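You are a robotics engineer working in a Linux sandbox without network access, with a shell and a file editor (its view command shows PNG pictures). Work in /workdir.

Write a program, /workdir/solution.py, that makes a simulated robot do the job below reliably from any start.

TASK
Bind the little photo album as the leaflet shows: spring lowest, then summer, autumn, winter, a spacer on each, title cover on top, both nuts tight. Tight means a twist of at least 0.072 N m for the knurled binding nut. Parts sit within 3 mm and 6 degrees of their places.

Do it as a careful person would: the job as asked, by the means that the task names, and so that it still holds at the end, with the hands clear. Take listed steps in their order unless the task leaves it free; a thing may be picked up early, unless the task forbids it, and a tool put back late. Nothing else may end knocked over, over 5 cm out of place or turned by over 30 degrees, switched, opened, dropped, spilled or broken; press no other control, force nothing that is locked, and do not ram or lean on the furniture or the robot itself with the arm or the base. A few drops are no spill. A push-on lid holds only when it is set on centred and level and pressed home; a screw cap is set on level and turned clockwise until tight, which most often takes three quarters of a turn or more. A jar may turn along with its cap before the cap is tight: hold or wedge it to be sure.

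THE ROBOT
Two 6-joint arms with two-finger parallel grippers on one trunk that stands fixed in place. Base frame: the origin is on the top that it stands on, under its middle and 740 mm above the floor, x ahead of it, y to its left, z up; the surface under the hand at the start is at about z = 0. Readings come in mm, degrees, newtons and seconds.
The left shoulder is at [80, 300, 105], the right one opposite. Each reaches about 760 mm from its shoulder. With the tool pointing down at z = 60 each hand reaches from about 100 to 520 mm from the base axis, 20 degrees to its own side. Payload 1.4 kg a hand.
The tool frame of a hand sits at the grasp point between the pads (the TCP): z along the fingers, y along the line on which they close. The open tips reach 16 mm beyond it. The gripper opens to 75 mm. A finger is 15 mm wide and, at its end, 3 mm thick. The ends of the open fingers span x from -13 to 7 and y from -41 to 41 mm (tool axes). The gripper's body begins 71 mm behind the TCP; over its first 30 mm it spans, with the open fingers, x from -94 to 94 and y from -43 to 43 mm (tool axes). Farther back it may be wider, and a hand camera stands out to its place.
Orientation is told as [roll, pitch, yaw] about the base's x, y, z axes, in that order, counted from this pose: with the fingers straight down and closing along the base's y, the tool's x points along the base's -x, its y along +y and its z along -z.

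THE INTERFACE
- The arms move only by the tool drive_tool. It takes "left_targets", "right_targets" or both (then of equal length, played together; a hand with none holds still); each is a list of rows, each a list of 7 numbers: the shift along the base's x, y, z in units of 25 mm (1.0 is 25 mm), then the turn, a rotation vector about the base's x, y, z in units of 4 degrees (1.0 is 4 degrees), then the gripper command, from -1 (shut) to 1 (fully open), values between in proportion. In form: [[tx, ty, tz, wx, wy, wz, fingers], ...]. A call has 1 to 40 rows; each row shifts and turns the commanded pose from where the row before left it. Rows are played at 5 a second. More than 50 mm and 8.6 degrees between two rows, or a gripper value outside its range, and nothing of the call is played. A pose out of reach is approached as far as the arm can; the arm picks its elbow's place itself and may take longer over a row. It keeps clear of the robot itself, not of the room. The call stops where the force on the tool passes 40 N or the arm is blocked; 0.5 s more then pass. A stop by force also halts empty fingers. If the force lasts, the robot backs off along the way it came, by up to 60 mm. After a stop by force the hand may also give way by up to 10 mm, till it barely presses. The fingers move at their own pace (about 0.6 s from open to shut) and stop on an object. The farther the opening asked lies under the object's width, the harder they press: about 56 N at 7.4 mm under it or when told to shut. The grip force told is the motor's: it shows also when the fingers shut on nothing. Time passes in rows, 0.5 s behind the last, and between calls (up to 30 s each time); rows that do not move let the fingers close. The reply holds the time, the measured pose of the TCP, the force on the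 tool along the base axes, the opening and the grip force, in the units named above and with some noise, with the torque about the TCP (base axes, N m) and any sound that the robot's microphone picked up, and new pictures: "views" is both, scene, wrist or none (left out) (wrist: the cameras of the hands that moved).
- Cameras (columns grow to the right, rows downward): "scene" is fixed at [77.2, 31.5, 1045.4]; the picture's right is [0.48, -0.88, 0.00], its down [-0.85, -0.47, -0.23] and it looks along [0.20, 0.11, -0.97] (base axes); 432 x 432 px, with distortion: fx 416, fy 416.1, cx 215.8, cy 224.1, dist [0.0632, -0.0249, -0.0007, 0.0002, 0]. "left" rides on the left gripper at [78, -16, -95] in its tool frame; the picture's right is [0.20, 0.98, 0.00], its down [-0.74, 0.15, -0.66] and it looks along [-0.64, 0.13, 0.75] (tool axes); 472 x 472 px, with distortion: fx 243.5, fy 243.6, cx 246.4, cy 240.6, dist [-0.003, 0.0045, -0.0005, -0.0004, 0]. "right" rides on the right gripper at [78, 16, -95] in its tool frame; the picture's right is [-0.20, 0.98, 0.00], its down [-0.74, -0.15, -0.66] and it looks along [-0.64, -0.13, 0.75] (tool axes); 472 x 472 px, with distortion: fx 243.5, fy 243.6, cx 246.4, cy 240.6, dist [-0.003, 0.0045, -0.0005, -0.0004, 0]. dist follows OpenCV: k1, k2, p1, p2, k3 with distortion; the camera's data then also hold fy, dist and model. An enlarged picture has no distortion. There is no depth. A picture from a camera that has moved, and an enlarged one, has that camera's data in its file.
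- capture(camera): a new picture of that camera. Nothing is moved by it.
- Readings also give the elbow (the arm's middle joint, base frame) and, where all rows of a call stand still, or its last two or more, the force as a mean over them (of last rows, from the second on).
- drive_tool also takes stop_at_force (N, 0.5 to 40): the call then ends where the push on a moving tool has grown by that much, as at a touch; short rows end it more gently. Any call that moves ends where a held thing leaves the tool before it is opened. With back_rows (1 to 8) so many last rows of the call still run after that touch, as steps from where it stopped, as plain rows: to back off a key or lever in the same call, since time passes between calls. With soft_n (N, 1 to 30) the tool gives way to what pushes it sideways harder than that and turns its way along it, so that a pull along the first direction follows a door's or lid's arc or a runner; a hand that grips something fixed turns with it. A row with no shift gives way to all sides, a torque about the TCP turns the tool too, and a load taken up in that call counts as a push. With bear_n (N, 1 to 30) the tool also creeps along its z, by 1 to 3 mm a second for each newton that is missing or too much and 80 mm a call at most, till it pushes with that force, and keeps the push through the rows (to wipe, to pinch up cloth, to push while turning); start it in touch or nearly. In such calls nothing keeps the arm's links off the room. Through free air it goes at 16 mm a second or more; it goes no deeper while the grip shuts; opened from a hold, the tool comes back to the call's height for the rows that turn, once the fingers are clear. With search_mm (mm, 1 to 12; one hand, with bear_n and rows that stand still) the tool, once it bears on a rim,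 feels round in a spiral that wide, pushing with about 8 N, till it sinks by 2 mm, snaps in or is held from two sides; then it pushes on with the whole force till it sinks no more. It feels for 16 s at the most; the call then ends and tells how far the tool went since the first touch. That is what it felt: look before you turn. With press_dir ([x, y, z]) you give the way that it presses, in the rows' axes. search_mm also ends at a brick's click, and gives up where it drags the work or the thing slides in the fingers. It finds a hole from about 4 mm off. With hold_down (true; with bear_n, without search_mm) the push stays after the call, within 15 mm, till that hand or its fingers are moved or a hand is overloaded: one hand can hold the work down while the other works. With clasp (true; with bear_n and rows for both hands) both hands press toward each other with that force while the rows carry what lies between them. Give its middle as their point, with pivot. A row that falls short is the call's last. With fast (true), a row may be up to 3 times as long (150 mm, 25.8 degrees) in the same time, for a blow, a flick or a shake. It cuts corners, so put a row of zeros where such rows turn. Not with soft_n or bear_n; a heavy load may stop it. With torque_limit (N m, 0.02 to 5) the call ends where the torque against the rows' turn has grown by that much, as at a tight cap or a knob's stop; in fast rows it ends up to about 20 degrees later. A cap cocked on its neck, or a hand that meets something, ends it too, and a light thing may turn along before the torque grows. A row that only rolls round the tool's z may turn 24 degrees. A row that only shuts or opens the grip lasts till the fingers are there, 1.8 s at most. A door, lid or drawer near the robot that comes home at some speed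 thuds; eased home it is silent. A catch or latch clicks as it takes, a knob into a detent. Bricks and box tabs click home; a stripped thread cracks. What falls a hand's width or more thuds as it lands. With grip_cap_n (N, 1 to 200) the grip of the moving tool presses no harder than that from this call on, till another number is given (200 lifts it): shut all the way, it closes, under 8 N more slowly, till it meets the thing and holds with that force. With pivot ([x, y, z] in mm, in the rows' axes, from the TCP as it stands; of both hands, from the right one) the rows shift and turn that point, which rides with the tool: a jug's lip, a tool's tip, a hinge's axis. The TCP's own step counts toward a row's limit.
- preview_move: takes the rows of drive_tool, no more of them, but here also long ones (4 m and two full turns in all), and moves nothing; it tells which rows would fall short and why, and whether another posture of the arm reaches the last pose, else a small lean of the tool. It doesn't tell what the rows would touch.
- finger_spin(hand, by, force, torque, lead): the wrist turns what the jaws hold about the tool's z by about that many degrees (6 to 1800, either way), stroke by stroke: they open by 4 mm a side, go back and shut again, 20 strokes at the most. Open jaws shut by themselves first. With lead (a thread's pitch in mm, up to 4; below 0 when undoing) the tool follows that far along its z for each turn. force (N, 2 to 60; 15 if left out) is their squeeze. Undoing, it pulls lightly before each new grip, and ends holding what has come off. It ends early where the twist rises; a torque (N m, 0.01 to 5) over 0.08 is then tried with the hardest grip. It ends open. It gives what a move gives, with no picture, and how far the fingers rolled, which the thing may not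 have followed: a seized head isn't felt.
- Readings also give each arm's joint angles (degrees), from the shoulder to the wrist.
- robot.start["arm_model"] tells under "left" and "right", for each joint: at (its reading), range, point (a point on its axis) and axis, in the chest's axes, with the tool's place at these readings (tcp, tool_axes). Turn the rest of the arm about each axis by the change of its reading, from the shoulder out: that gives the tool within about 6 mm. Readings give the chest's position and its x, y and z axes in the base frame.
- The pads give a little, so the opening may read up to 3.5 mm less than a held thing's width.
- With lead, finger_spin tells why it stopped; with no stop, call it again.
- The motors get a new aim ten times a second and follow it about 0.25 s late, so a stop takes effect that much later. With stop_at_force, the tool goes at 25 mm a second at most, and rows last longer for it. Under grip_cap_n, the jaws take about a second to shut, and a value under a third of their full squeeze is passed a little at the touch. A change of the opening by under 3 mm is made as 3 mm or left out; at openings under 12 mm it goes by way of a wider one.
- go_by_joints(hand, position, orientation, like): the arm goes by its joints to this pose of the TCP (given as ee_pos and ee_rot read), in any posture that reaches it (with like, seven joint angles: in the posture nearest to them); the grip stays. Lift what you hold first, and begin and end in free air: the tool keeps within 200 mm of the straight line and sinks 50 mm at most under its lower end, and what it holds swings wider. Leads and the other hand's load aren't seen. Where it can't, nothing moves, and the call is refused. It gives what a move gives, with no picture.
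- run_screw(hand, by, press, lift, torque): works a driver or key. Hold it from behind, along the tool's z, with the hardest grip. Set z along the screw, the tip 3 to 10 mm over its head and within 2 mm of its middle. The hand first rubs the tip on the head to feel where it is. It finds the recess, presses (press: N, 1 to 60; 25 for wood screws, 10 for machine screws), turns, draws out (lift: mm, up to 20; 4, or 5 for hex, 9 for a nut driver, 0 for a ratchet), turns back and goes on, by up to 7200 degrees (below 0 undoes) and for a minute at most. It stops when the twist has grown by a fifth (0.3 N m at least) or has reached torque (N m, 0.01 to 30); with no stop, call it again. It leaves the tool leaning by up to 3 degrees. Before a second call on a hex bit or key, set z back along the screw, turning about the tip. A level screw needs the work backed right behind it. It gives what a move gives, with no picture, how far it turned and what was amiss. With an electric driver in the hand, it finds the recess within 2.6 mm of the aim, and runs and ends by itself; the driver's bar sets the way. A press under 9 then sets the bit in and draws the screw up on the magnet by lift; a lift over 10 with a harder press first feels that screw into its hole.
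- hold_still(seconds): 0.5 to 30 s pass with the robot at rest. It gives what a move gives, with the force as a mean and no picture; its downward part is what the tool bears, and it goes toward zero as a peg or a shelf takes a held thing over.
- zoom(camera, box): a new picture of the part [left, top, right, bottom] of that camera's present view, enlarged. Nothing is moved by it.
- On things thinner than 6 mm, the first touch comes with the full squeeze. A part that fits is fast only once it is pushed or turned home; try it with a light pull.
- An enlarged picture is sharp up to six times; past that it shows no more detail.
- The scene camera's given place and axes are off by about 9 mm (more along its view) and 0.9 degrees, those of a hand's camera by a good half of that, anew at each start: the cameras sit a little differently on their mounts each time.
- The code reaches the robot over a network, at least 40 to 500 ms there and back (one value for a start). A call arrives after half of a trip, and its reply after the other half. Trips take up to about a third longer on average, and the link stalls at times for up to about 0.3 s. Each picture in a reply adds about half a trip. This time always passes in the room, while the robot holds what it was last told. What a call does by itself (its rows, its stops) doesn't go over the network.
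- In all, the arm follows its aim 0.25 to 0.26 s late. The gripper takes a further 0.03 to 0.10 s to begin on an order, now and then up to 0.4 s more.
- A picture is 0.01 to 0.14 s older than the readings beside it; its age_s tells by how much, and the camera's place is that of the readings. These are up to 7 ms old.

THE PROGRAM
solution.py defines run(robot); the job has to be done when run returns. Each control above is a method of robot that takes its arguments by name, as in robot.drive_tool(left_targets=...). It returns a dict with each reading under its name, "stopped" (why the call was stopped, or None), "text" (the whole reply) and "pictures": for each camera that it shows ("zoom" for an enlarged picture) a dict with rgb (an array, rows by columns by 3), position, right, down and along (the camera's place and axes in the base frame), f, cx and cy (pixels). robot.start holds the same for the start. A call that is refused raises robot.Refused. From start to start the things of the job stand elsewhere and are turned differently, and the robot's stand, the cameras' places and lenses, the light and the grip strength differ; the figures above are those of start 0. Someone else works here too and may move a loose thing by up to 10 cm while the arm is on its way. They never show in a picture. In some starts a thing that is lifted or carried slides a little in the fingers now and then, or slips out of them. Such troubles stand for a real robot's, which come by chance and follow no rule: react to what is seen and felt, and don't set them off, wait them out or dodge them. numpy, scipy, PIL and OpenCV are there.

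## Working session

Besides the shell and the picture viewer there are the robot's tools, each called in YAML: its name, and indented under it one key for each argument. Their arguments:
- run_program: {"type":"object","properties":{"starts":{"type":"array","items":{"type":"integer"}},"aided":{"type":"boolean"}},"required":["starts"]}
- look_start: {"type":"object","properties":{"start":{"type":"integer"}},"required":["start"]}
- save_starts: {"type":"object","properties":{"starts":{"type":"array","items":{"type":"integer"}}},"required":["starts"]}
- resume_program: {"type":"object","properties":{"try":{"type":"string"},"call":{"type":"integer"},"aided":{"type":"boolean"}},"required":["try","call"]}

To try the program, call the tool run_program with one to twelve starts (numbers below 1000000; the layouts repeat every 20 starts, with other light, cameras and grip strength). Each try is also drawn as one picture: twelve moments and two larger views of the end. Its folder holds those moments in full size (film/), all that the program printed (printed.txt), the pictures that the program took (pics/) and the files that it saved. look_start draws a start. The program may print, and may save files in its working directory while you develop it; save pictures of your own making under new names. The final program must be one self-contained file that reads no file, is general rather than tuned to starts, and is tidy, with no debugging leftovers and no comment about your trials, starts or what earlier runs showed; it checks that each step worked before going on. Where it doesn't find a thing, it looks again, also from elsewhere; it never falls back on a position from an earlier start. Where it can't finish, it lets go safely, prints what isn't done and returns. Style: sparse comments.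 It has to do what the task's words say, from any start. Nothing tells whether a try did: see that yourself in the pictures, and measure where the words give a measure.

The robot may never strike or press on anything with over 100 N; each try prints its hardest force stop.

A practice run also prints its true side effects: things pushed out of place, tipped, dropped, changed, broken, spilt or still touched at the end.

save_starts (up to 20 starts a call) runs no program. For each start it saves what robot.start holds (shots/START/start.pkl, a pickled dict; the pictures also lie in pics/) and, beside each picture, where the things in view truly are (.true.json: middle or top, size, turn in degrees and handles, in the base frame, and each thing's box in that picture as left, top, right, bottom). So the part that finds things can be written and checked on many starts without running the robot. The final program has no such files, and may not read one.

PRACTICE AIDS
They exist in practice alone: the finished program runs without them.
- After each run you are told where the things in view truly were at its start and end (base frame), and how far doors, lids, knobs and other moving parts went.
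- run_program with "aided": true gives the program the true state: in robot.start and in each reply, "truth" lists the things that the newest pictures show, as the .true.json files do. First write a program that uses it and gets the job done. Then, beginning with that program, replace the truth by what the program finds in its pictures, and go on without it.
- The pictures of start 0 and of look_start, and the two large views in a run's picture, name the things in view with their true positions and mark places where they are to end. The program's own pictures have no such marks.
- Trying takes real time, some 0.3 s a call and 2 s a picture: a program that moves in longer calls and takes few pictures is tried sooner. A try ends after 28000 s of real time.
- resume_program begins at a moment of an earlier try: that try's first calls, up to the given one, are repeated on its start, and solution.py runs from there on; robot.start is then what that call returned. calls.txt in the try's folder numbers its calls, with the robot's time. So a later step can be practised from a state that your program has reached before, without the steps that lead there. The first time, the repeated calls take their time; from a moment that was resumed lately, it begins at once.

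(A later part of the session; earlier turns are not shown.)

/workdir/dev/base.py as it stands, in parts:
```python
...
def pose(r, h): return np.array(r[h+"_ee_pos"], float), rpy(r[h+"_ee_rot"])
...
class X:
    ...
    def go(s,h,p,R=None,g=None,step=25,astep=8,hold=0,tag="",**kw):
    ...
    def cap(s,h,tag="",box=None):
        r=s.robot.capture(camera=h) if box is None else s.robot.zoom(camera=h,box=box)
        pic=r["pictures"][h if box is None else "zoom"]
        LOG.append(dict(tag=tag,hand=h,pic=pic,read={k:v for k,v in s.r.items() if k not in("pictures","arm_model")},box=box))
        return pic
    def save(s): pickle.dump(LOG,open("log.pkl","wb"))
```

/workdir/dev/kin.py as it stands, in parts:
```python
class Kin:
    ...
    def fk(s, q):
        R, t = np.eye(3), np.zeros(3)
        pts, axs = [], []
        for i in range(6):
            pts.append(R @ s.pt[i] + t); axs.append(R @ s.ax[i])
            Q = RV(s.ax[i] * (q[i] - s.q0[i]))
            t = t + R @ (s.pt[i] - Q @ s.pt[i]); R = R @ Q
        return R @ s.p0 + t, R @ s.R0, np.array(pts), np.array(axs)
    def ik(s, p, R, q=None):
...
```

View /workdir/m1.png

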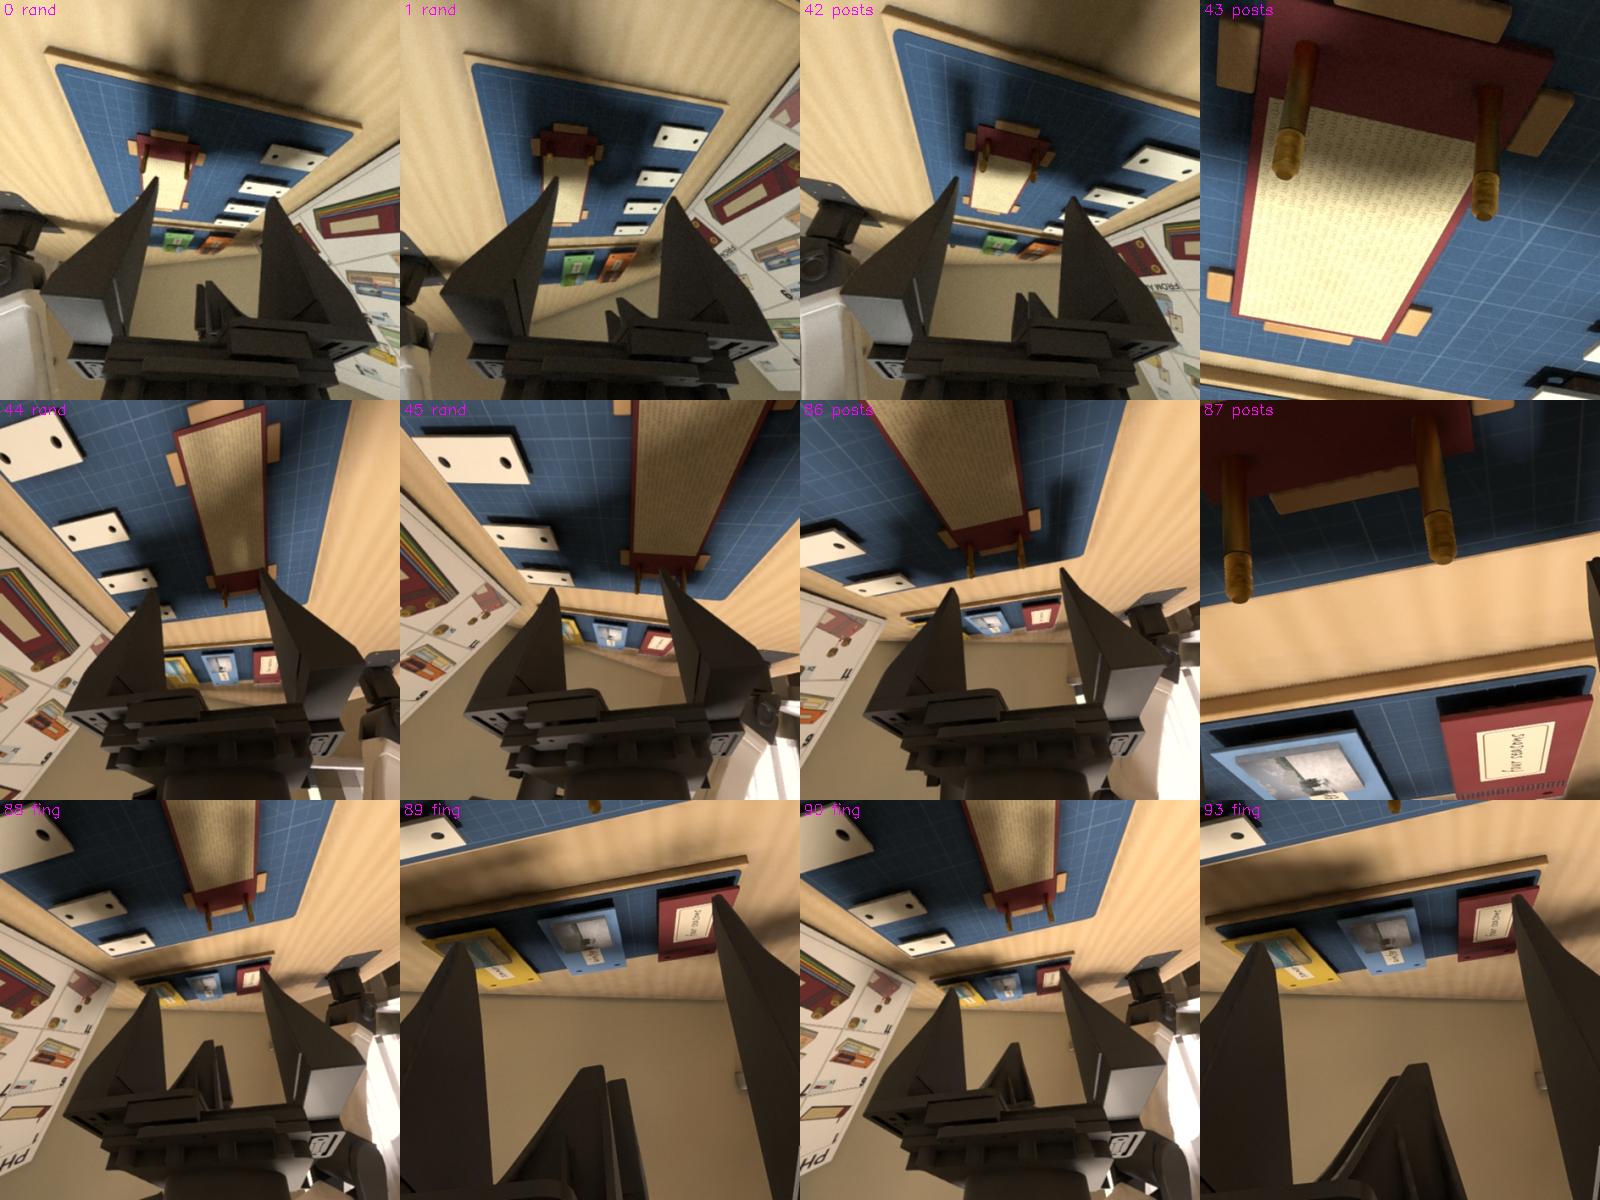

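```bash
cd /workdir/dev; cat > rect.py <<'EOF'
import pickle,cv2,json,numpy as np
from PIL import Image
def load(f):
    c=json.load(open(f+'.json')); c['rgb']=np.array(Image.open(f+'.png').convert('RGB')); return c
def proj(c,P):
    d=P-np.array(c['position']); z=d@c['along']
    return np.stack([c['f']*(d@c['right'])/z+c['cx'],c.get('fy',c['f'])*(d@c['down'])/z+c['cy']],-1)
def rect(c,x0,x1,y0,y1,z,s):
    X,Y=np.meshgrid(np.arange(x1,x0,-1/s),np.arange(y1,y0,-1/s),indexing='ij')
    uv=proj(c,np.stack([X,Y,X*0+z],-1)).astype(np.float32)
    return cv2.remap(c['rgb'],uv[...,0],uv[...,1],cv2.INTER_CUBIC)
if __name__=='__main__':
    a=rect(load('../runs/002_start4/pics/006_zoom'),230,380,70,300,12,5)
    cv2.imwrite('../m1.png',a[...,::-1])
    for n in('008','009'):
        im=load(f'../runs/002_start4/pics/{n}_zoom')
    b=rect(load('../runs/002_start4/pics/009_zoom'),280,470,-170,30,20,4)
    c=rect(load('../runs/002_start4/pics/007_zoom'),330,470,60,310,20,4)
    W=np.zeros((750+760,1800,3),np.uint8); W[:750,:1150]=a; W[750:750+760,:800]=b; W[750:750+560,800:1800]=c
    cv2.imwrite('../m1.png',W[...,::-1])
EOF
python3 rect.py
```

```text
(no output)
```

View /workdir/m1.png

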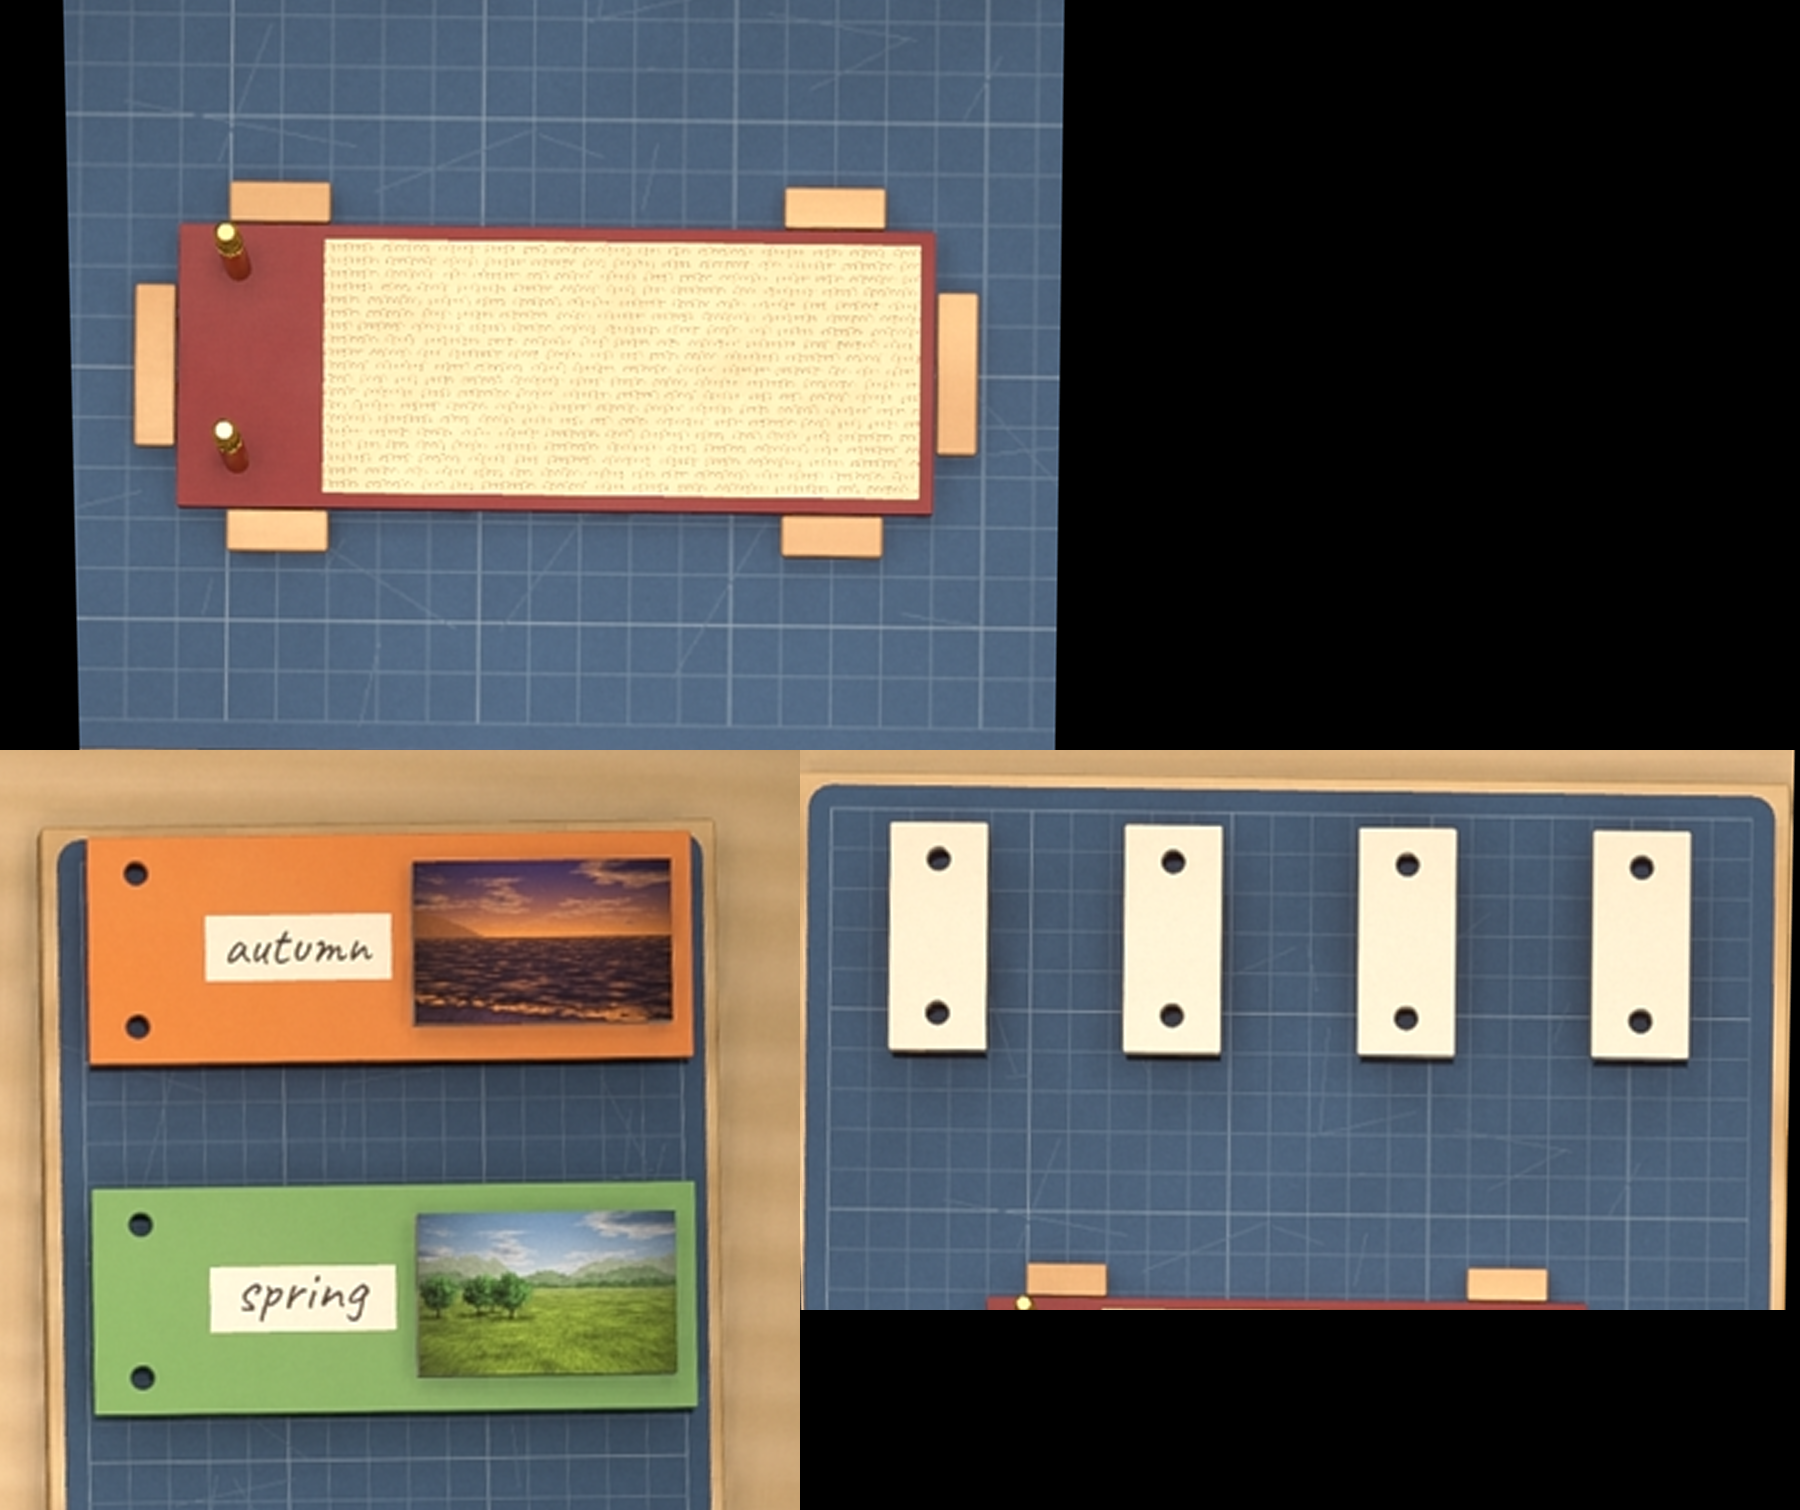

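```bash
cd /workdir/dev; cat > vis0.py <<'EOF'
import pickle,cv2,numpy as np
from scipy.spatial.transform import Rotation as Rot
from scipy.optimize import least_squares
np.set_printoptions(precision=2, suppress=True, linewidth=200)
def T(R=np.eye(3),p=(0,0,0)):
    M=np.eye(4); M[:3,:3]=R; M[:3,3]=p; return M
def inv(M): return T(M[:3,:3].T,-M[:3,:3].T@M[:3,3])
def RV(v): return Rot.from_rotvec(np.radians(v)).as_matrix()
def rv(R): return np.degrees(Rot.from_matrix(R).as_rotvec())
def D6(x): return T(RV(x[3:6]),x[:3])
def app(M,P): return P@M[:3,:3].T+M[:3,3]
R0 = np.diag([-1.0, 1.0, -1.0])
def rpy(a): return Rot.from_euler("xyz", a, degrees=True).as_matrix() @ R0
class Pic:
    def __init__(s,d):
        s.rgb=d['rgb'].astype(np.float32); s.f=np.array([d['f'],d.get('fy',d['f'])]); s.c=np.array([d['cx'],d['cy']])
        s.dist=np.array(d.get('dist',[0]*5),float)
        s.T=T(Rot.from_matrix(np.array([d['right'],d['down'],d['along']]).T).as_matrix(),d['position'])
    def proj(s,Pc):
        x=Pc[...,:2]/np.maximum(Pc[...,2:],1e-3); r2=(x*x).sum(-1,keepdims=True); k1,k2,p1,p2,_=s.dist
        r2=np.minimum(r2,3)
        xy=x[...,:1]*x[...,1:]
        x=x*(1+k1*r2+k2*r2*r2)+2*xy*np.array([p1,p2])+(r2+2*x*x)*np.array([p2,p1])
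        return x*s.f+s.c
    def at(s,uv,im=None):
        uv=uv.astype(np.float32)
        return cv2.remap(s.rgb if im is None else im,uv[...,0],uv[...,1],cv2.INTER_LINEAR,borderMode=cv2.BORDER_REPLICATE)
def seg(a,b,n,step=3):
    a,b=np.array(a,float),np.array(b,float); t=(np.arange(step)+.5)/step
    return a+t[:,None]*(b-a),np.tile((b-a)/np.linalg.norm(b-a),(step,1)),np.tile(np.array(n,float),(step,1))
G0=dict(mx0=-76,mx1=156,my=121,mz=9,bz=11.5,bx=36.5,by0=45,by1=65,ey=83.5,ex=16,gx=-70,gy=115,gp=10,bias=0,du=0,dv=0,cx=0,cy=0,cz=12,cw=25,c0=46.5,c1=-72.5)
def model(g):
    S=[]
    def add(kind,*a): P,Tn,N=seg(*a); S.append((P,Tn,N,np.full(len(P),kind)))
    z=g['mz']
    for s in(1,-1):
        add(0,[g['mx0']+8,s*g['my'],z],[g['mx1']-8,s*g['my'],z],[0,-s,0],50)
        for t in(1,-1):
            add(1,[s*g['bx'],t*(g['by0']+1.5),g['bz']],[s*g['bx'],t*(g['by1']-1.5),g['bz']],[s,0,0],8)
            add(1,[s*30.5,t*g['by0'],g['bz']],[s*35,t*g['by0'],g['bz']],[0,-t,0],3)
            add(1,[s*30.5,t*g['by1'],g['bz']],[s*35,t*g['by1'],g['bz']],[0,t,0],3)
            add(1,[s*g['ex'],t*77.5,g['bz']],[s*g['ex'],t*82,g['bz']],[s,0,0],3)
        add(1,[-14,s*g['ey'],g['bz']],[14,s*g['ey'],g['bz']],[0,s,0],12)
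        add(3,[g['cx']+s*g['cw'],g['c0']-2,g['cz']],[g['cx']+s*g['cw'],g['c1']+2,g['cz']],[s,0,0],20)
    add(3,[-23,g['c0'],g['cz']],[23,g['c0'],g['cz']],[0,1,0],10)
    add(3,[-23,g['c1'],g['cz']],[23,g['c1'],g['cz']],[0,-1,0],10)
    add(0,[g['mx0'],-110,z],[g['mx0'],110,z],[1,0,0],50)
    add(0,[g['mx1'],-110,z],[g['mx1'],110,z],[-1,0,0],50)
    for i in range(23):
        x=g['gx']+i*g['gp']; add(2,[x,-110,z],[x,110,z],[1,0,0],22)
    for i in range(24):
        y=g['gy']-i*g['gp']; add(2,[-70,y,z],[150,y,z],[0,1,0],22)
    return [np.concatenate(a) for a in zip(*S)]
def normals(pic,M,P,Tn,N):
    uv=pic.proj(app(M,P)); t=pic.proj(app(M,P+0.1*Tn))-uv; o=pic.proj(app(M,P+0.1*N))-uv
    n=np.stack([-t[:,1],t[:,0]],1); n/=np.linalg.norm(n,axis=1)[:,None]+1e-9
    sc=(n*o).sum(1)*10
    return uv,n*np.sign(sc)[:,None],np.abs(sc),np.linalg.norm(t,axis=1)*10
def measure(pic,M,mod,L,grid):
    P,Tn,N,K=mod
    uv,n,sc,st=normals(pic,M,P,Tn,N)
    ok=(app(M,P)[:,2]>20)&(uv>4).all(1)&(uv<467).all(1)&((K!=2)|grid)
    ts=np.arange(-L-4,L+4.01,0.5); tan=np.stack([n[:,1],-n[:,0]],1)
    pr=sum(pic.at(uv[:,None]+ts[None,:,None]*n[:,None]+(o*np.where(K==2,st,1.0))[:,None,None]*tan[:,None]) for o in(-2,-1,0,1,2))/5
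    r,gc,b=pr[...,0],pr[...,1],pr[...,2]
    bl=(b-r)/(b+r+10)
    g=np.zeros_like(r); g[:,2:-2]=gc[:,:-4]-gc[:,4:]+r[:,:-4]-r[:,4:]
    wood=(bl<-0.1)&(r>60)&(gc>0.55*r); mat=bl>0.1
    sh=lambda a,k: np.roll(a,-k,1)
    good=sh(wood,-6)&np.where((K==0)[:,None],sh(mat,6),np.where((K==1)[:,None],sh(mat,7),sh(gc<0.55*r,5)))
    good|=(K==3)[:,None]&sh((gc>0.8*r)&(r>60)&(bl<0.03),-5)&sh(gc<0.6*r,5)
    s=np.where(good,g/(sh(r+gc,-6)+10),0)
    rid=(gc-0.5*(sh(gc,4)+sh(gc,-4)))/(gc+5)*(sh(mat,5)&sh(mat,-5)&(bl>0.05))
    s=np.where((K==2)[:,None],rid,s); s[:,:8]=0; s[:,-8:]=0
    s[K==2]*=np.abs(ts)<=1.5
    i=s.argmax(1); a=np.arange(len(P)); i=np.clip(i,8,len(ts)-9)
    gg=np.where((K==2)[:,None],rid,g)
    w=np.stack([gg[a,i+k] for k in range(-3,4)],1); w=np.maximum(w-0.4*w.max(1,keepdims=True),0)
    t=ts[i]+0.5*(w*np.arange(-3,4)).sum(1)/(w.sum(1)+1e-9)
    ok&=np.where(K==2,(s[a,i]>0.025)&(sc>0.7),s[a,i]>0.15)
    return uv+t[:,None]*n,n,ok
def solve(pic,M,P,q,n,sig):
    for _ in range(6):
        Pc=app(M,P); uv=pic.proj(Pc); e=((q-uv)*n).sum(1)
        c=Pc.mean(0)
        J=np.stack([((pic.proj(app(D6(d*1e-2),Pc-c)+c)-uv)*n).sum(1)*100 for d in np.eye(6)],1)
        w=1/(1+(e/sig)**2)**2
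        d=np.linalg.solve((J*w[:,None]).T@J+np.diag([.01]*3+[.1]*3),(J*w[:,None]).T@e)
        M=T(p=c)@D6(d)@T(p=-c)@M
    return M,e
def fit(pic,M,mod,Ls=(40,25,12,6,3,2,2)):
    for k,L in enumerate(Ls):
        q,n,ok=measure(pic,M,mod,L,L<=2)
        if L>10: ok&=mod[3]==0
        M,e=solve(pic,M,mod[0][ok],q[ok],n[ok],max(L/2.5,0.6))
    return M,q,n,ok,e
def draw(pic,M,mod,q,ok,s=2):
    im=cv2.resize(pic.rgb.astype(np.uint8)[...,::-1],None,fx=s,fy=s)
    for u in pic.proj(app(M,mod[0][mod[3]!=2])): cv2.circle(im,tuple(int(v) for v in np.clip((u+.5)*s,-9,9999)),1,(255,0,255),-1)
    for u in q[ok]: cv2.circle(im,tuple(int(v) for v in (u+.5)*s),1,(0,255,0),-1)
    return im
if __name__=='__main__':
    L=pickle.load(open('../runs/004_start5/log.pkl','rb')); A=T(p=[302,-99,0]); mod=model(G0); out=[];ims=[]
    for i,l in enumerate(L):
        if l['tag'] not in('rand','step'): continue
        pic=Pic(l['pic']); M,q,n,ok,e=fit(pic,inv(pic.T)@A,mod)
        C=A@inv(M); out.append((i,M,q,n,ok))
        if i%6==0: print(i,l['hand'],[int((ok&(mod[3]==k)).sum()) for k in range(4)],'%.2f'%np.median(np.abs(e)),C[:3,3]-pic.T[:3,3],rv(C[:3,:3]@pic.T[:3,:3].T))
        if i in(0,7,30,44,51,75): ims.append(draw(pic,M,mod,q,ok,1.3))
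    pickle.dump(out,open('fit5.pkl','wb'))
    cv2.imwrite('../m1.png',np.vstack([np.hstack(ims[:3]),np.hstack(ims[3:])]))
EOF
time python3 vis0.py
```

```text
0 left [145, 80, 303, 8] 0.22 [-1.19 11.03 -0.97] [5.34 0.98 2.1 ]
6 left [148, 86, 351, 17] 0.17 [ 1.32 11.91 -1.57] [ 5.28 -0.53  1.99]
12 left [143, 87, 323, 13] 0.24 [-0.89 11.27 -0.34] [5.62 0.58 1.98]
18 left [52, 0, 171, 0] 0.74 [-79.2  -54.38 -24.73] [  4.68 -20.02   2.86]
24 left [130, 90, 391, 27] 0.18 [0.24 9.73 3.18] [ 5.59 -0.32  1.29]
30 left [128, 84, 375, 30] 0.20 [ 0.97 10.37  3.29] [ 5.59 -0.34  1.45]
36 left [131, 79, 384, 33] 0.20 [ 1.4  10.86  3.14] [ 5.58 -0.3   1.55]
48 right [82, 43, 267, 28] 0.12 [ -6.66 -10.02   7.54] [-0.48  0.82 -0.56]
54 right [76, 21, 172, 0] 0.08 [ -7.94 -11.73   5.28] [-0.39  0.74 -0.63]
60 right [94, 65, 421, 60] 0.11 [-5.49 -8.69  9.66] [-0.59  0.37 -0.87]
66 right [74, 36, 330, 42] 0.10 [-3.88 -9.47  9.2 ] [-0.74  0.33 -0.89]
72 right [75, 38, 329, 40] 0.11 [ -5.05 -10.79   8.18] [-0.61  0.52 -0.78]
78 right [72, 34, 314, 34] 0.09 [ -5.68 -10.05   8.18] [-0.6   0.53 -0.62]
84 right [74, 38, 335, 39] 0.10 [-5.56 -9.8   8.06] [-0.63  0.52 -0.54]
real	0m11.632s
user	0m11.635s
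sys	0m0.897s
```

View /workdir/m1.png

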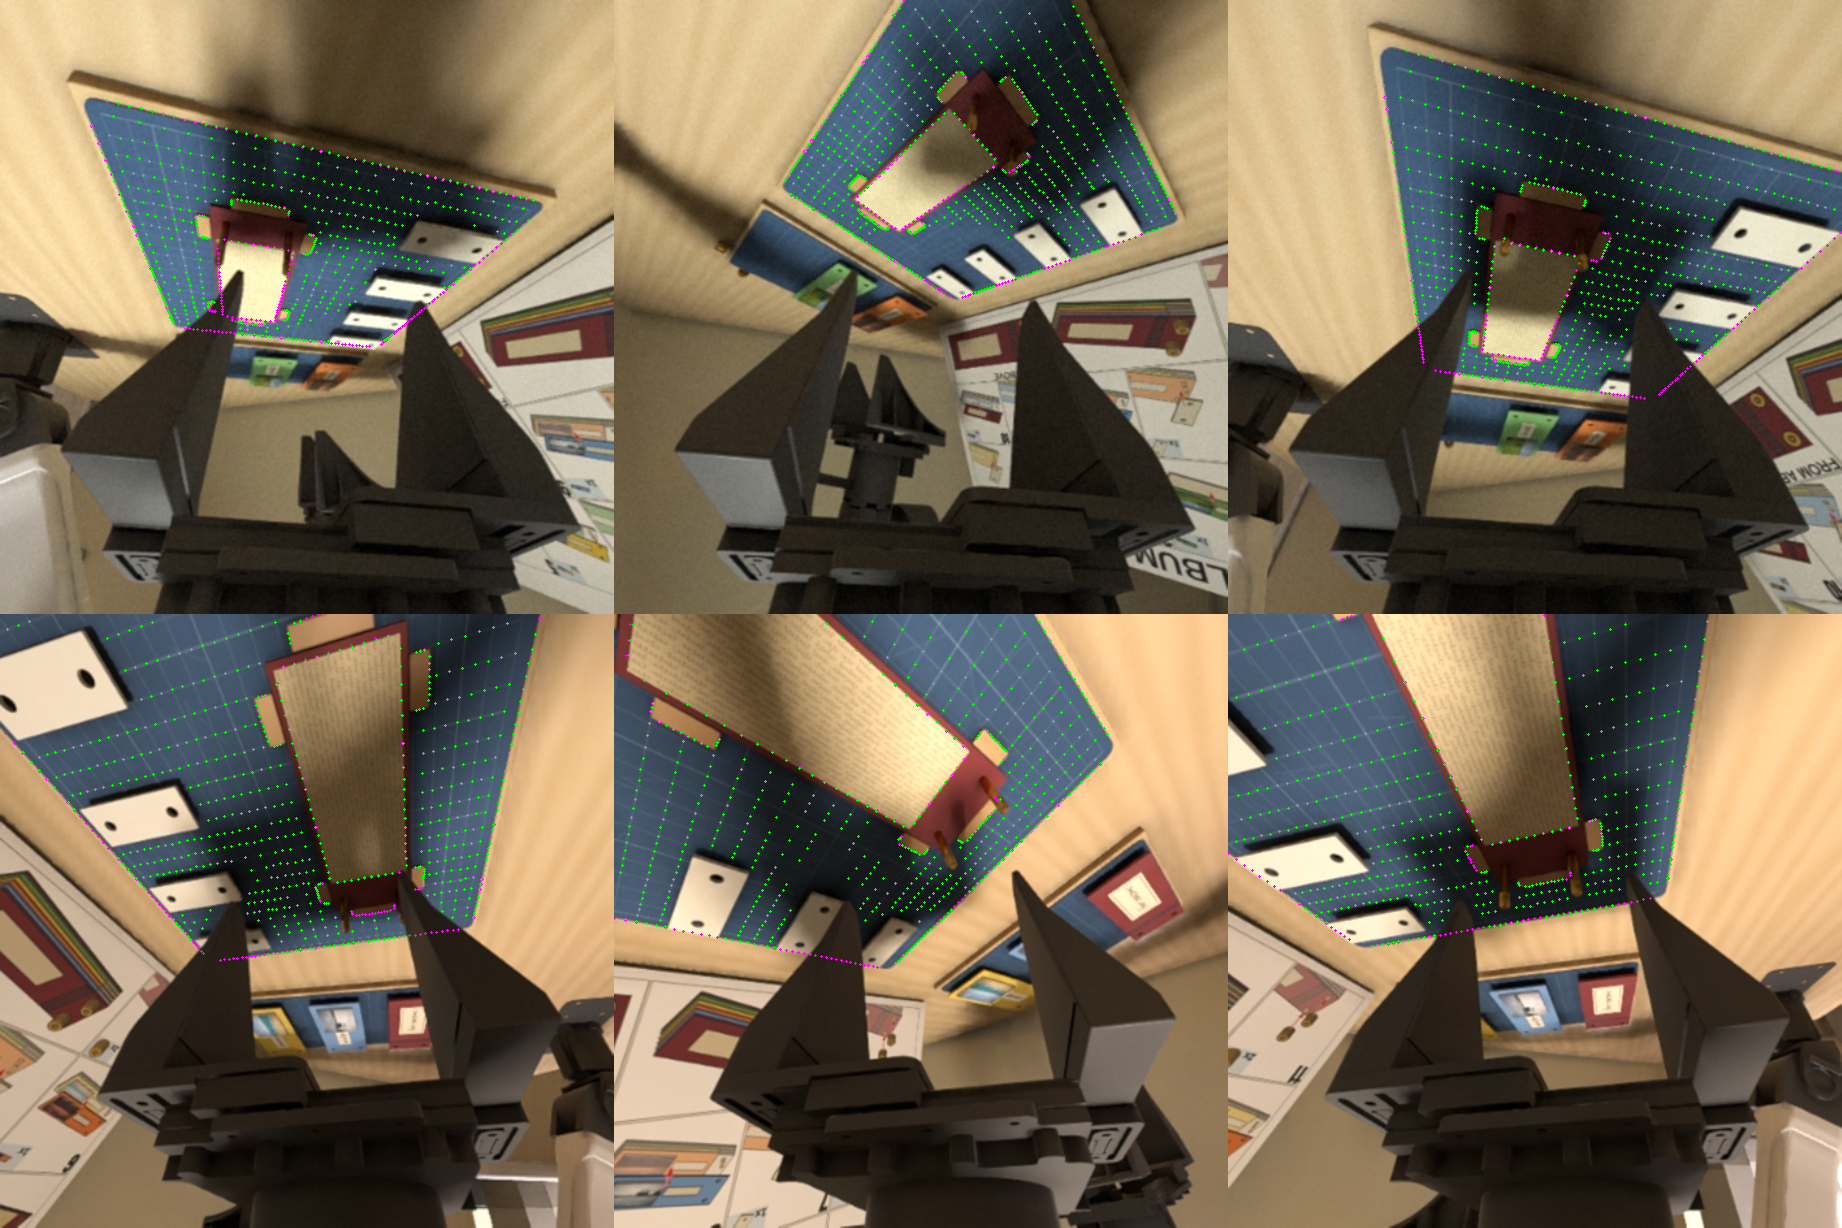

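```bash
cd /workdir/dev; cat > ba.py <<'EOF'
from vis0 import *
L=pickle.load(open('../runs/004_start5/log.pkl','rb')); F=pickle.load(open('fit5.pkl','rb'))
keys=['mx0','mx1','my','bz','bx','by0','by1','ey','ex','gx','gy','cx','cz','cw','c0','c1','bias']
g=dict(G0)
pics={i:Pic(L[i]['pic']) for i,*_ in F}
F=[f for f in F if f[4].sum()>350 and L[f[0]]['tag']=='rand']
for it in range(3):
    mod=model(g); dP=[(model({**g,k:g[k]+1})[0]-mod[0]) for k in keys]
    H=np.zeros((len(keys),)*2); b=np.zeros(len(keys)); res=[]
    for j,(i,M,q,n,ok) in enumerate(F):
        pic=pics[i]; M,q,n,ok,e=fit(pic,M,mod,(2,2)); F[j]=(i,M,q,n,ok)
        P=mod[0][ok]; q=q[ok]; n=n[ok]; Pc=app(M,P); uv=pic.proj(Pc); c=Pc.mean(0)
        e=((q-uv)*n).sum(1)-g['bias']*(mod[3][ok]!=2)
        J=np.stack([((pic.proj(app(D6(d*1e-2),Pc-c)+c)-uv)*n).sum(1)*100 for d in np.eye(6)],1)
        Jg=np.stack([((pic.proj(app(M,P+1e-2*d[ok]))-uv)*n).sum(1)*100 for d in dP],1); Jg[:,-1]=mod[3][ok]!=2
        w=1/(1+(e/0.5)**2); J*=w[:,None]; Jg*=w[:,None]; e=e*w
        Q,_=np.linalg.qr(J); Jg-=Q@(Q.T@Jg); e-=Q@(Q.T@e)
        H+=Jg.T@Jg; b+=Jg.T@e; res.append(e)
    d=np.linalg.solve(H+np.eye(len(keys))*3,b)
    for k,v in zip(keys,d): g[k]+=v
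    print(np.concatenate(res).std(),{k:round(float(g[k]),2) for k in keys})
pickle.dump(g,open('g.pkl','wb'))
EOF
python3 ba.py
```

```text
0.1481820957637084 {'mx0': -76.01, 'mx1': 156.03, 'my': 121.08, 'bz': 11.56, 'bx': 36.29, 'by0': 45.16, 'by1': 64.75, 'ey': 83.28, 'ex': 15.81, 'gx': -69.96, 'gy': 114.95, 'cx': 0.02, 'cz': 12.11, 'cw': 25.04, 'c0': 45.95, 'c1': -72.07, 'bias': 0.18}
0.13171095694946924 {'mx0': -76.02, 'mx1': 156.06, 'my': 121.11, 'bz': 11.58, 'bx': 36.24, 'by0': 45.2, 'by1': 64.69, 'ey': 83.22, 'ex': 15.76, 'gx': -69.95, 'gy': 114.94, 'cx': 0.03, 'cz': 12.12, 'cw': 25.02, 'c0': 45.89, 'c1': -72.0, 'bias': 0.23}
0.13096589182577978 {'mx0': -76.03, 'mx1': 156.08, 'my': 121.12, 'bz': 11.59, 'bx': 36.23, 'by0': 45.21, 'by1': 64.68, 'ey': 83.2, 'ex': 15.75, 'gx': -69.94, 'gy': 114.94, 'cx': 0.03, 'cz': 12.12, 'cw': 25.02, 'c0': 45.88, 'c1': -71.99, 'bias': 0.24}
```

```bash
cd /workdir/dev; sed -i 's/^G0=.*/G0=dict(mx0=-76,mx1=156,my=121.05,mz=9,bz=11.55,bx=36.35,by0=45.1,by1=64.9,ey=83.35,ex=15.9,gx=-70,gy=115,gp=10,bias=0,du=0,dv=0,cx=0,cy=0,cz=12.1,cw=25.1,c0=46,c1=-72.1)/' vis0.py; cat > err.py <<'EOF'
from vis0 import *
import sys
exec(open('kin.py').read())
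L=pickle.load(open('../runs/004_start5/log.pkl','rb')); F=pickle.load(open('fit5.pkl','rb'))
st=pickle.load(open('../shots/5/start.pkl','rb')); A=T(p=[302,-99,0]); mod=model(G0)
for h in('left','right'):
    K=Kin(st,h); D=[]
    for i,M,q,n,ok in F:
        if L[i]['hand']!=h: continue
        pic=Pic(L[i]['pic']); M,q,n,ok,e=fit(pic,M,mod,(2,2))
        if np.median(np.abs(e))>0.25 or ok.sum()<330: continue
        r=L[i]['read']; Tt=T(rpy(r[h+'_ee_rot']),r[h+'_ee_pos'])
        qq=K.ik(Tt[:3,3],Tt[:3,:3],np.array(r[h+'_joint angles'])[K.use])[0]
        D.append(dict(i=i,tag=L[i]['tag'],C=A@inv(M),Cr=pic.T,Tt=Tt,q=qq,fk=K.fk(qq)))
    print(h,len(D),'mount',(inv(D[0]['Tt'])@D[0]['Cr'])[:3,3])
    def pred(x,d,mode):
        _,_,pts,axs=d['fk']; M=np.eye(4)
        dq=x[6:12]*(mode>=1)
        if mode>=2:
            com=[(pts[1]+pts[2])/2,(pts[2]+pts[3])/2,(pts[3]+pts[4])/2,pts[5]*.5+d['Tt'][:3,3]*.5]; ms=[1.2,1.0,.5,.9]; own=[1,2,3,5]
            tau=np.array([sum(m*9.8e-3*np.cross(c-pts[j],[0,0,-1])@axs[j] for c,m,o in zip(com,ms,own) if o>=j) for j in range(6)])
            dq=dq+tau*x[12:18]
        for j in range(6): M=M@T(p=pts[j])@T(RV(axs[j]*dq[j]))@T(p=-pts[j])
        if mode>=3: M=T(p=K.pt[0])@D6(x[18:24])@T(p=-K.pt[0])@M
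        return M@d['Tt']@D6(x[:6])@inv(d['Tt'])@d['Cr']
    def res(x,mode,DD):
        o=[]
        for d in DD:
            C=pred(x,d,mode); w=rv(d['C'][:3,:3]@C[:3,:3].T); tc=inv(d['Cr'])@d['Tt']
            o.append(np.r_[(d['C']@tc)[:3,3]-(C@tc)[:3,3],w*2])
        return np.array(o)
    DD=[d for d in D if d['tag']=='rand']
    for mode in range(4):
        s=least_squares(lambda x:np.r_[res(x,mode,DD).ravel(),x*0.05],np.zeros(24))
        r=res(s.x,mode,DD); print(mode,'rms',r.std(0)/[1,1,1,2,2,2],s.x.reshape(4,6)[:mode+1].ravel())
    r=res(s.x,3,[d for d in D if d['tag']=='step'])
    for d,e in zip([d for d in D if d['tag']=='step'],r): print(d['Tt'][:3,3],d['q'],e/[1,1,1,2,2,2])
EOF
python3 err.py
```

```text
left 41 mount [ 79.09 -15.96 -94.74]
0 rms [6.13 3.13 1.74 0.58 2.02 0.92] [15.49  4.59  3.9  -1.91  4.47 -1.41]
1 rms [1.15 1.87 1.48 0.42 0.3  0.14] [ 7.04 -4.87  1.91  0.48  0.86  1.69 -0.52  2.38 -2.76  3.62  3.61  2.08]
2 rms [1.05 1.86 0.58 0.4  0.22 0.12] [ 7.22 -4.83  3.26  0.31  0.46  1.73 -0.54  4.45 -8.25  4.54  3.56  2.    0.   -0.17  0.82  0.43  0.18 -2.6 ]
3 rms [0.61 0.5  0.28 0.05 0.06 0.11] [ 6.21 -4.33  0.01  0.14 -0.12  0.93  0.27 -0.79  0.3   4.3   3.12  2.39  0.    0.05 -0.03  0.32  0.49  1.82 17.04 -6.77 -6.06  0.48 -0.52 -0.26]
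[300.2 -50.7  85.1] [ 55.62  31.29  72.83  63.58  81.7  -33.87] [-1.16 -0.45 -0.04  0.06 -0.02 -0.16]
[301.3 -50.5  84.7] [ 55.48  31.41  72.74  63.55  81.69 -33.9 ] [-1.06 -0.48  0.19  0.07 -0.02 -0.14]
[305.1 -49.9  84.6] [ 55.03  31.7   72.32  63.6   81.64 -34.24] [-0.91 -0.54  0.41  0.05 -0.05 -0.14]
[304.  -50.7  84.1] [ 55.21  31.7   72.43  63.47  81.66 -34.15] [ 0.05  0.53  0.01  0.06 -0.04  0.03]
[301.7 -50.1  81.7] [ 55.39  31.69  72.97  63.32  81.64 -33.94] [ 0.59  0.95 -0.39  0.08  0.01  0.09]
[298.8 -49.5  80.5] [ 55.66  31.29  73.86  62.92  81.69 -33.59] [ 0.78  0.93 -0.48  0.1   0.01  0.1 ]
[300.  -49.5  81.6] [ 55.5   31.37  73.49  63.15  81.6  -33.74] [-0.11  0.33  0.02  0.06 -0.03  0.03]
[300.3 -48.3  81.7] [ 55.37  31.16  73.78  63.07  81.6  -33.76] [-1.08 -0.33 -0.46  0.09  0.02 -0.1 ]
[299.6 -44.6  81.8] [ 55.21  30.49  74.77  62.95  81.65 -34.04] [-1.21 -0.65 -0.32  0.05 -0.02 -0.1 ]
[299.9 -33.9  81. ] [ 54.33  28.44  78.05  61.83  81.5  -34.82] [-0.85 -0.41 -0.19  0.1  -0.03 -0.11]
[300.2 -35.9  82.4] [ 54.48  28.58  77.55  61.91  81.55 -34.73] [-0.39 -0.04 -0.12  0.08 -0.03 -0.02]
[301.7 -39.7  83.5] [ 54.6   29.16  76.44  62.08  81.53 -34.75] [ 0.19  0.4  -0.01  0.07 -0.05  0.05]
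[300.7 -50.5  83.1] [ 55.5   31.15  73.52  62.87  81.59 -33.86] [ 0.46  0.76  0.05  0.05 -0.02  0.1 ]
[300.8 -50.6  86.7] [ 55.48  31.09  72.8   63.57  81.53 -33.87] [ 0.53  0.76  0.23  0.02 -0.02  0.1 ]
[300.  -49.5  88.3] [ 55.46  31.04  72.48  64.21  81.47 -33.93] [ 0.48  0.57  0.13  0.04 -0.04  0.1 ]
[300.5 -50.5  88. ] [ 55.49  31.17  72.36  64.06  81.5  -33.88] [ 0.33  0.61  0.2   0.03 -0.02  0.1 ]
[301.3 -50.8  86.1] [ 55.44  31.2   72.76  63.5   81.52 -33.91] [ 0.22  0.33  0.12  0.03 -0.09  0.07]
[300.7 -50.7  83.2] [ 55.52  31.19  73.43  62.91  81.59 -33.84] [ 0.29  0.38  0.16  0.05 -0.02  0.09]
right 41 mount [ 77.88  15.55 -94.31]
0 rms [0.88 0.93 0.62 0.12 0.21 0.15] [ 8.21  4.83 -9.72 -0.27  0.38  0.74]
1 rms [0.65 0.51 0.66 0.14 0.11 0.16] [  6.19   2.8  -11.52  -0.22  -0.    -0.71   0.03  -0.08   0.63  -0.14   0.16   1.44]
2 rms [0.57 0.52 0.55 0.17 0.08 0.16] [ 6.53  2.83 -9.8  -0.26  0.1  -0.72  0.02 -0.47  1.83  0.01  0.15  1.45 -0.    0.04 -0.3   0.66  0.71  0.84]
3 rms [0.47 0.46 0.13 0.08 0.05 0.13] [  6.34   2.56 -10.63  -0.36  -0.1   -0.58  -0.01  -0.05   0.78   0.46  -0.42   1.38  -0.     0.07  -0.13   0.47   0.58   1.65   2.03  -0.45  -2.64  -0.09  -1.07  -0.01]
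[299.7 -48.8  67.6] [ 46.23  13.88 101.19  53.54  79.56 -43.09] [-0.36  0.6   0.21 -0.06 -0.05  0.11]
[301.1 -50.5  66.2] [ 45.86  14.03 101.32  53.46  79.5  -43.38] [-0.62  0.31  0.23 -0.09 -0.07  0.1 ]
[303.8 -50.3  65.1] [ 45.57  14.65 100.78  53.58  79.44 -43.7 ] [-0.75  0.64 -0.21 -0.09 -0.07  0.12]
[302.4 -49.4  65.4] [ 45.84  14.56 100.83  53.59  79.47 -43.53] [ 0.29 -0.19 -0.12 -0.08 -0.04 -0.06]
[300.1 -49.5  65.5] [ 46.1   14.31 101.12  53.63  79.54 -43.2 ] [ 0.65 -0.72 -0.11 -0.1  -0.03 -0.15]
[296.4 -49.5  65.1] [ 46.51  13.95 101.65  53.59  79.54 -42.83] [ 0.53 -0.73 -0.26 -0.1  -0.02 -0.13]
[297.2 -50.1  64.9] [ 46.34  13.99 101.65  53.59  79.51 -42.99] [-0.28  0.21 -0.04 -0.09 -0.06  0.06]
[298.7 -47.8  66.2] [ 46.39  14.19 101.12  53.55  79.46 -42.88] [ 0.44 -0.62 -0.01 -0.08 -0.06 -0.12]
[299.3 -44.   66.6] [ 46.75  14.71 100.38  53.57  79.51 -42.59] [ 0.69 -0.76 -0.14 -0.06 -0.06 -0.13]
[298.5 -33.8  65.9] [ 47.9   16.16  98.69  53.6   79.6  -41.44] [ 0.54 -0.66 -0.09  0.02  0.   -0.13]
[299.6 -34.8  65.6] [ 47.63  16.11  98.83  53.44  79.52 -41.5 ] [-0.29  0.24  0.18 -0.02 -0.02  0.  ]
[298.5 -37.4  64.5] [ 47.51  15.92  99.3   53.56  79.53 -41.79] [-0.72  0.55 -0.17 -0.03 -0.02  0.13]
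[299.4 -48.8  64.7] [ 46.23  14.4  101.18  53.52  79.49 -43.08] [ 0.16  0.41 -0.14 -0.1  -0.05 -0.  ]
[297.9 -50.4  64.7] [ 46.26  14.24 101.36  53.83  79.57 -43.01] [-0.48  0.43 -0.36 -0.09  0.01  0.14]
[297.8 -50.1  67.6] [ 46.27  14.08 100.89  54.38  79.51 -42.99] [-0.6   0.33 -0.12 -0.07 -0.03  0.11]
[298.1 -50.1  67.4] [ 46.27  14.08 100.95  54.26  79.58 -42.98] [-0.59  0.31 -0.06 -0.08 -0.04  0.11]
[298.3 -49.1  65.8] [ 46.33  14.01 101.42  53.5   79.51 -42.96] [-0.29  0.33 -0.23 -0.11 -0.03  0.08]
[298.4 -49.3  63.5] [ 46.29  14.1  101.84  53.    79.51 -42.99] [-0.32  0.39 -0.14 -0.12 -0.07  0.08]
```

```bash
cd /workdir/dev; cat > e3.py <<'EOF'
def prj(c,P):
    d=np.array(P)-c['position']; z=d@c['along']
    return np.array([c['f']*(d@c['right'])/z+c['cx'],c['f']*(d@c['down'])/z+c['cy']])
def to(x,h,p,R,**kw):
    for k in range(2):
        x.cmd[h]=pose(x.r,h); x.go(h,p,R,**kw)
def run(robot):
    x=X(robot); h="right"; K=Kin(robot.start,h); sc=robot.start["pictures"]["scene"]
    if abs(sc["position"][1]+823)<30:
        p=np.array([330,-430,110.]); v=p-sc["position"]; v/=np.linalg.norm(v)
        z=np.array([0,0,-1.]); z-=v*(z@v); z/=np.linalg.norm(z)
        for name,R in (("y",np.array([np.cross(v,z),v,z]).T),("-y",np.array([np.cross(-v,z),-v,z]).T),("x",np.array([-v,np.cross(z,-v),z]).T)):
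            m=K.ik(p,R)[1]; print(name,m)
            if m<2: continue
            for g in (1,-1):
                to(x,h,p,R,g=g,hold=3); u=prj(sc,p)
                x.cap("scene",name,box=[int(u[0]-38),int(u[1]-50),int(u[0]+38),int(u[1]+26)])
        for h,p in(("right",[330,-420,100]),("left",[330,300,100])):
            for g in (1,.5,0,-.5,-1):
                to(x,h,p,rpy([0,0,0]),g=g,hold=3); x.cap(h,"tips",box=[150,115,360,325])
    else:
        for p,yaw in(([245,-438,60],0),([215,-393,50],0),([245,-438,50],-80),([209,-393,50],-80)):
            to(x,h,p,rpy([0,0,yaw])); pic=x.cap(h,"nut"); u=prj(pic,[p[0],p[1],7]); x.cap(h,"nut",box=[int(u[0]-60),int(u[1]-60),int(u[0]+60),int(u[1]+60)])
    x.save()
EOF
cat base.py kin.py e3.py > ../solution.py
```

```text
(no output)
```

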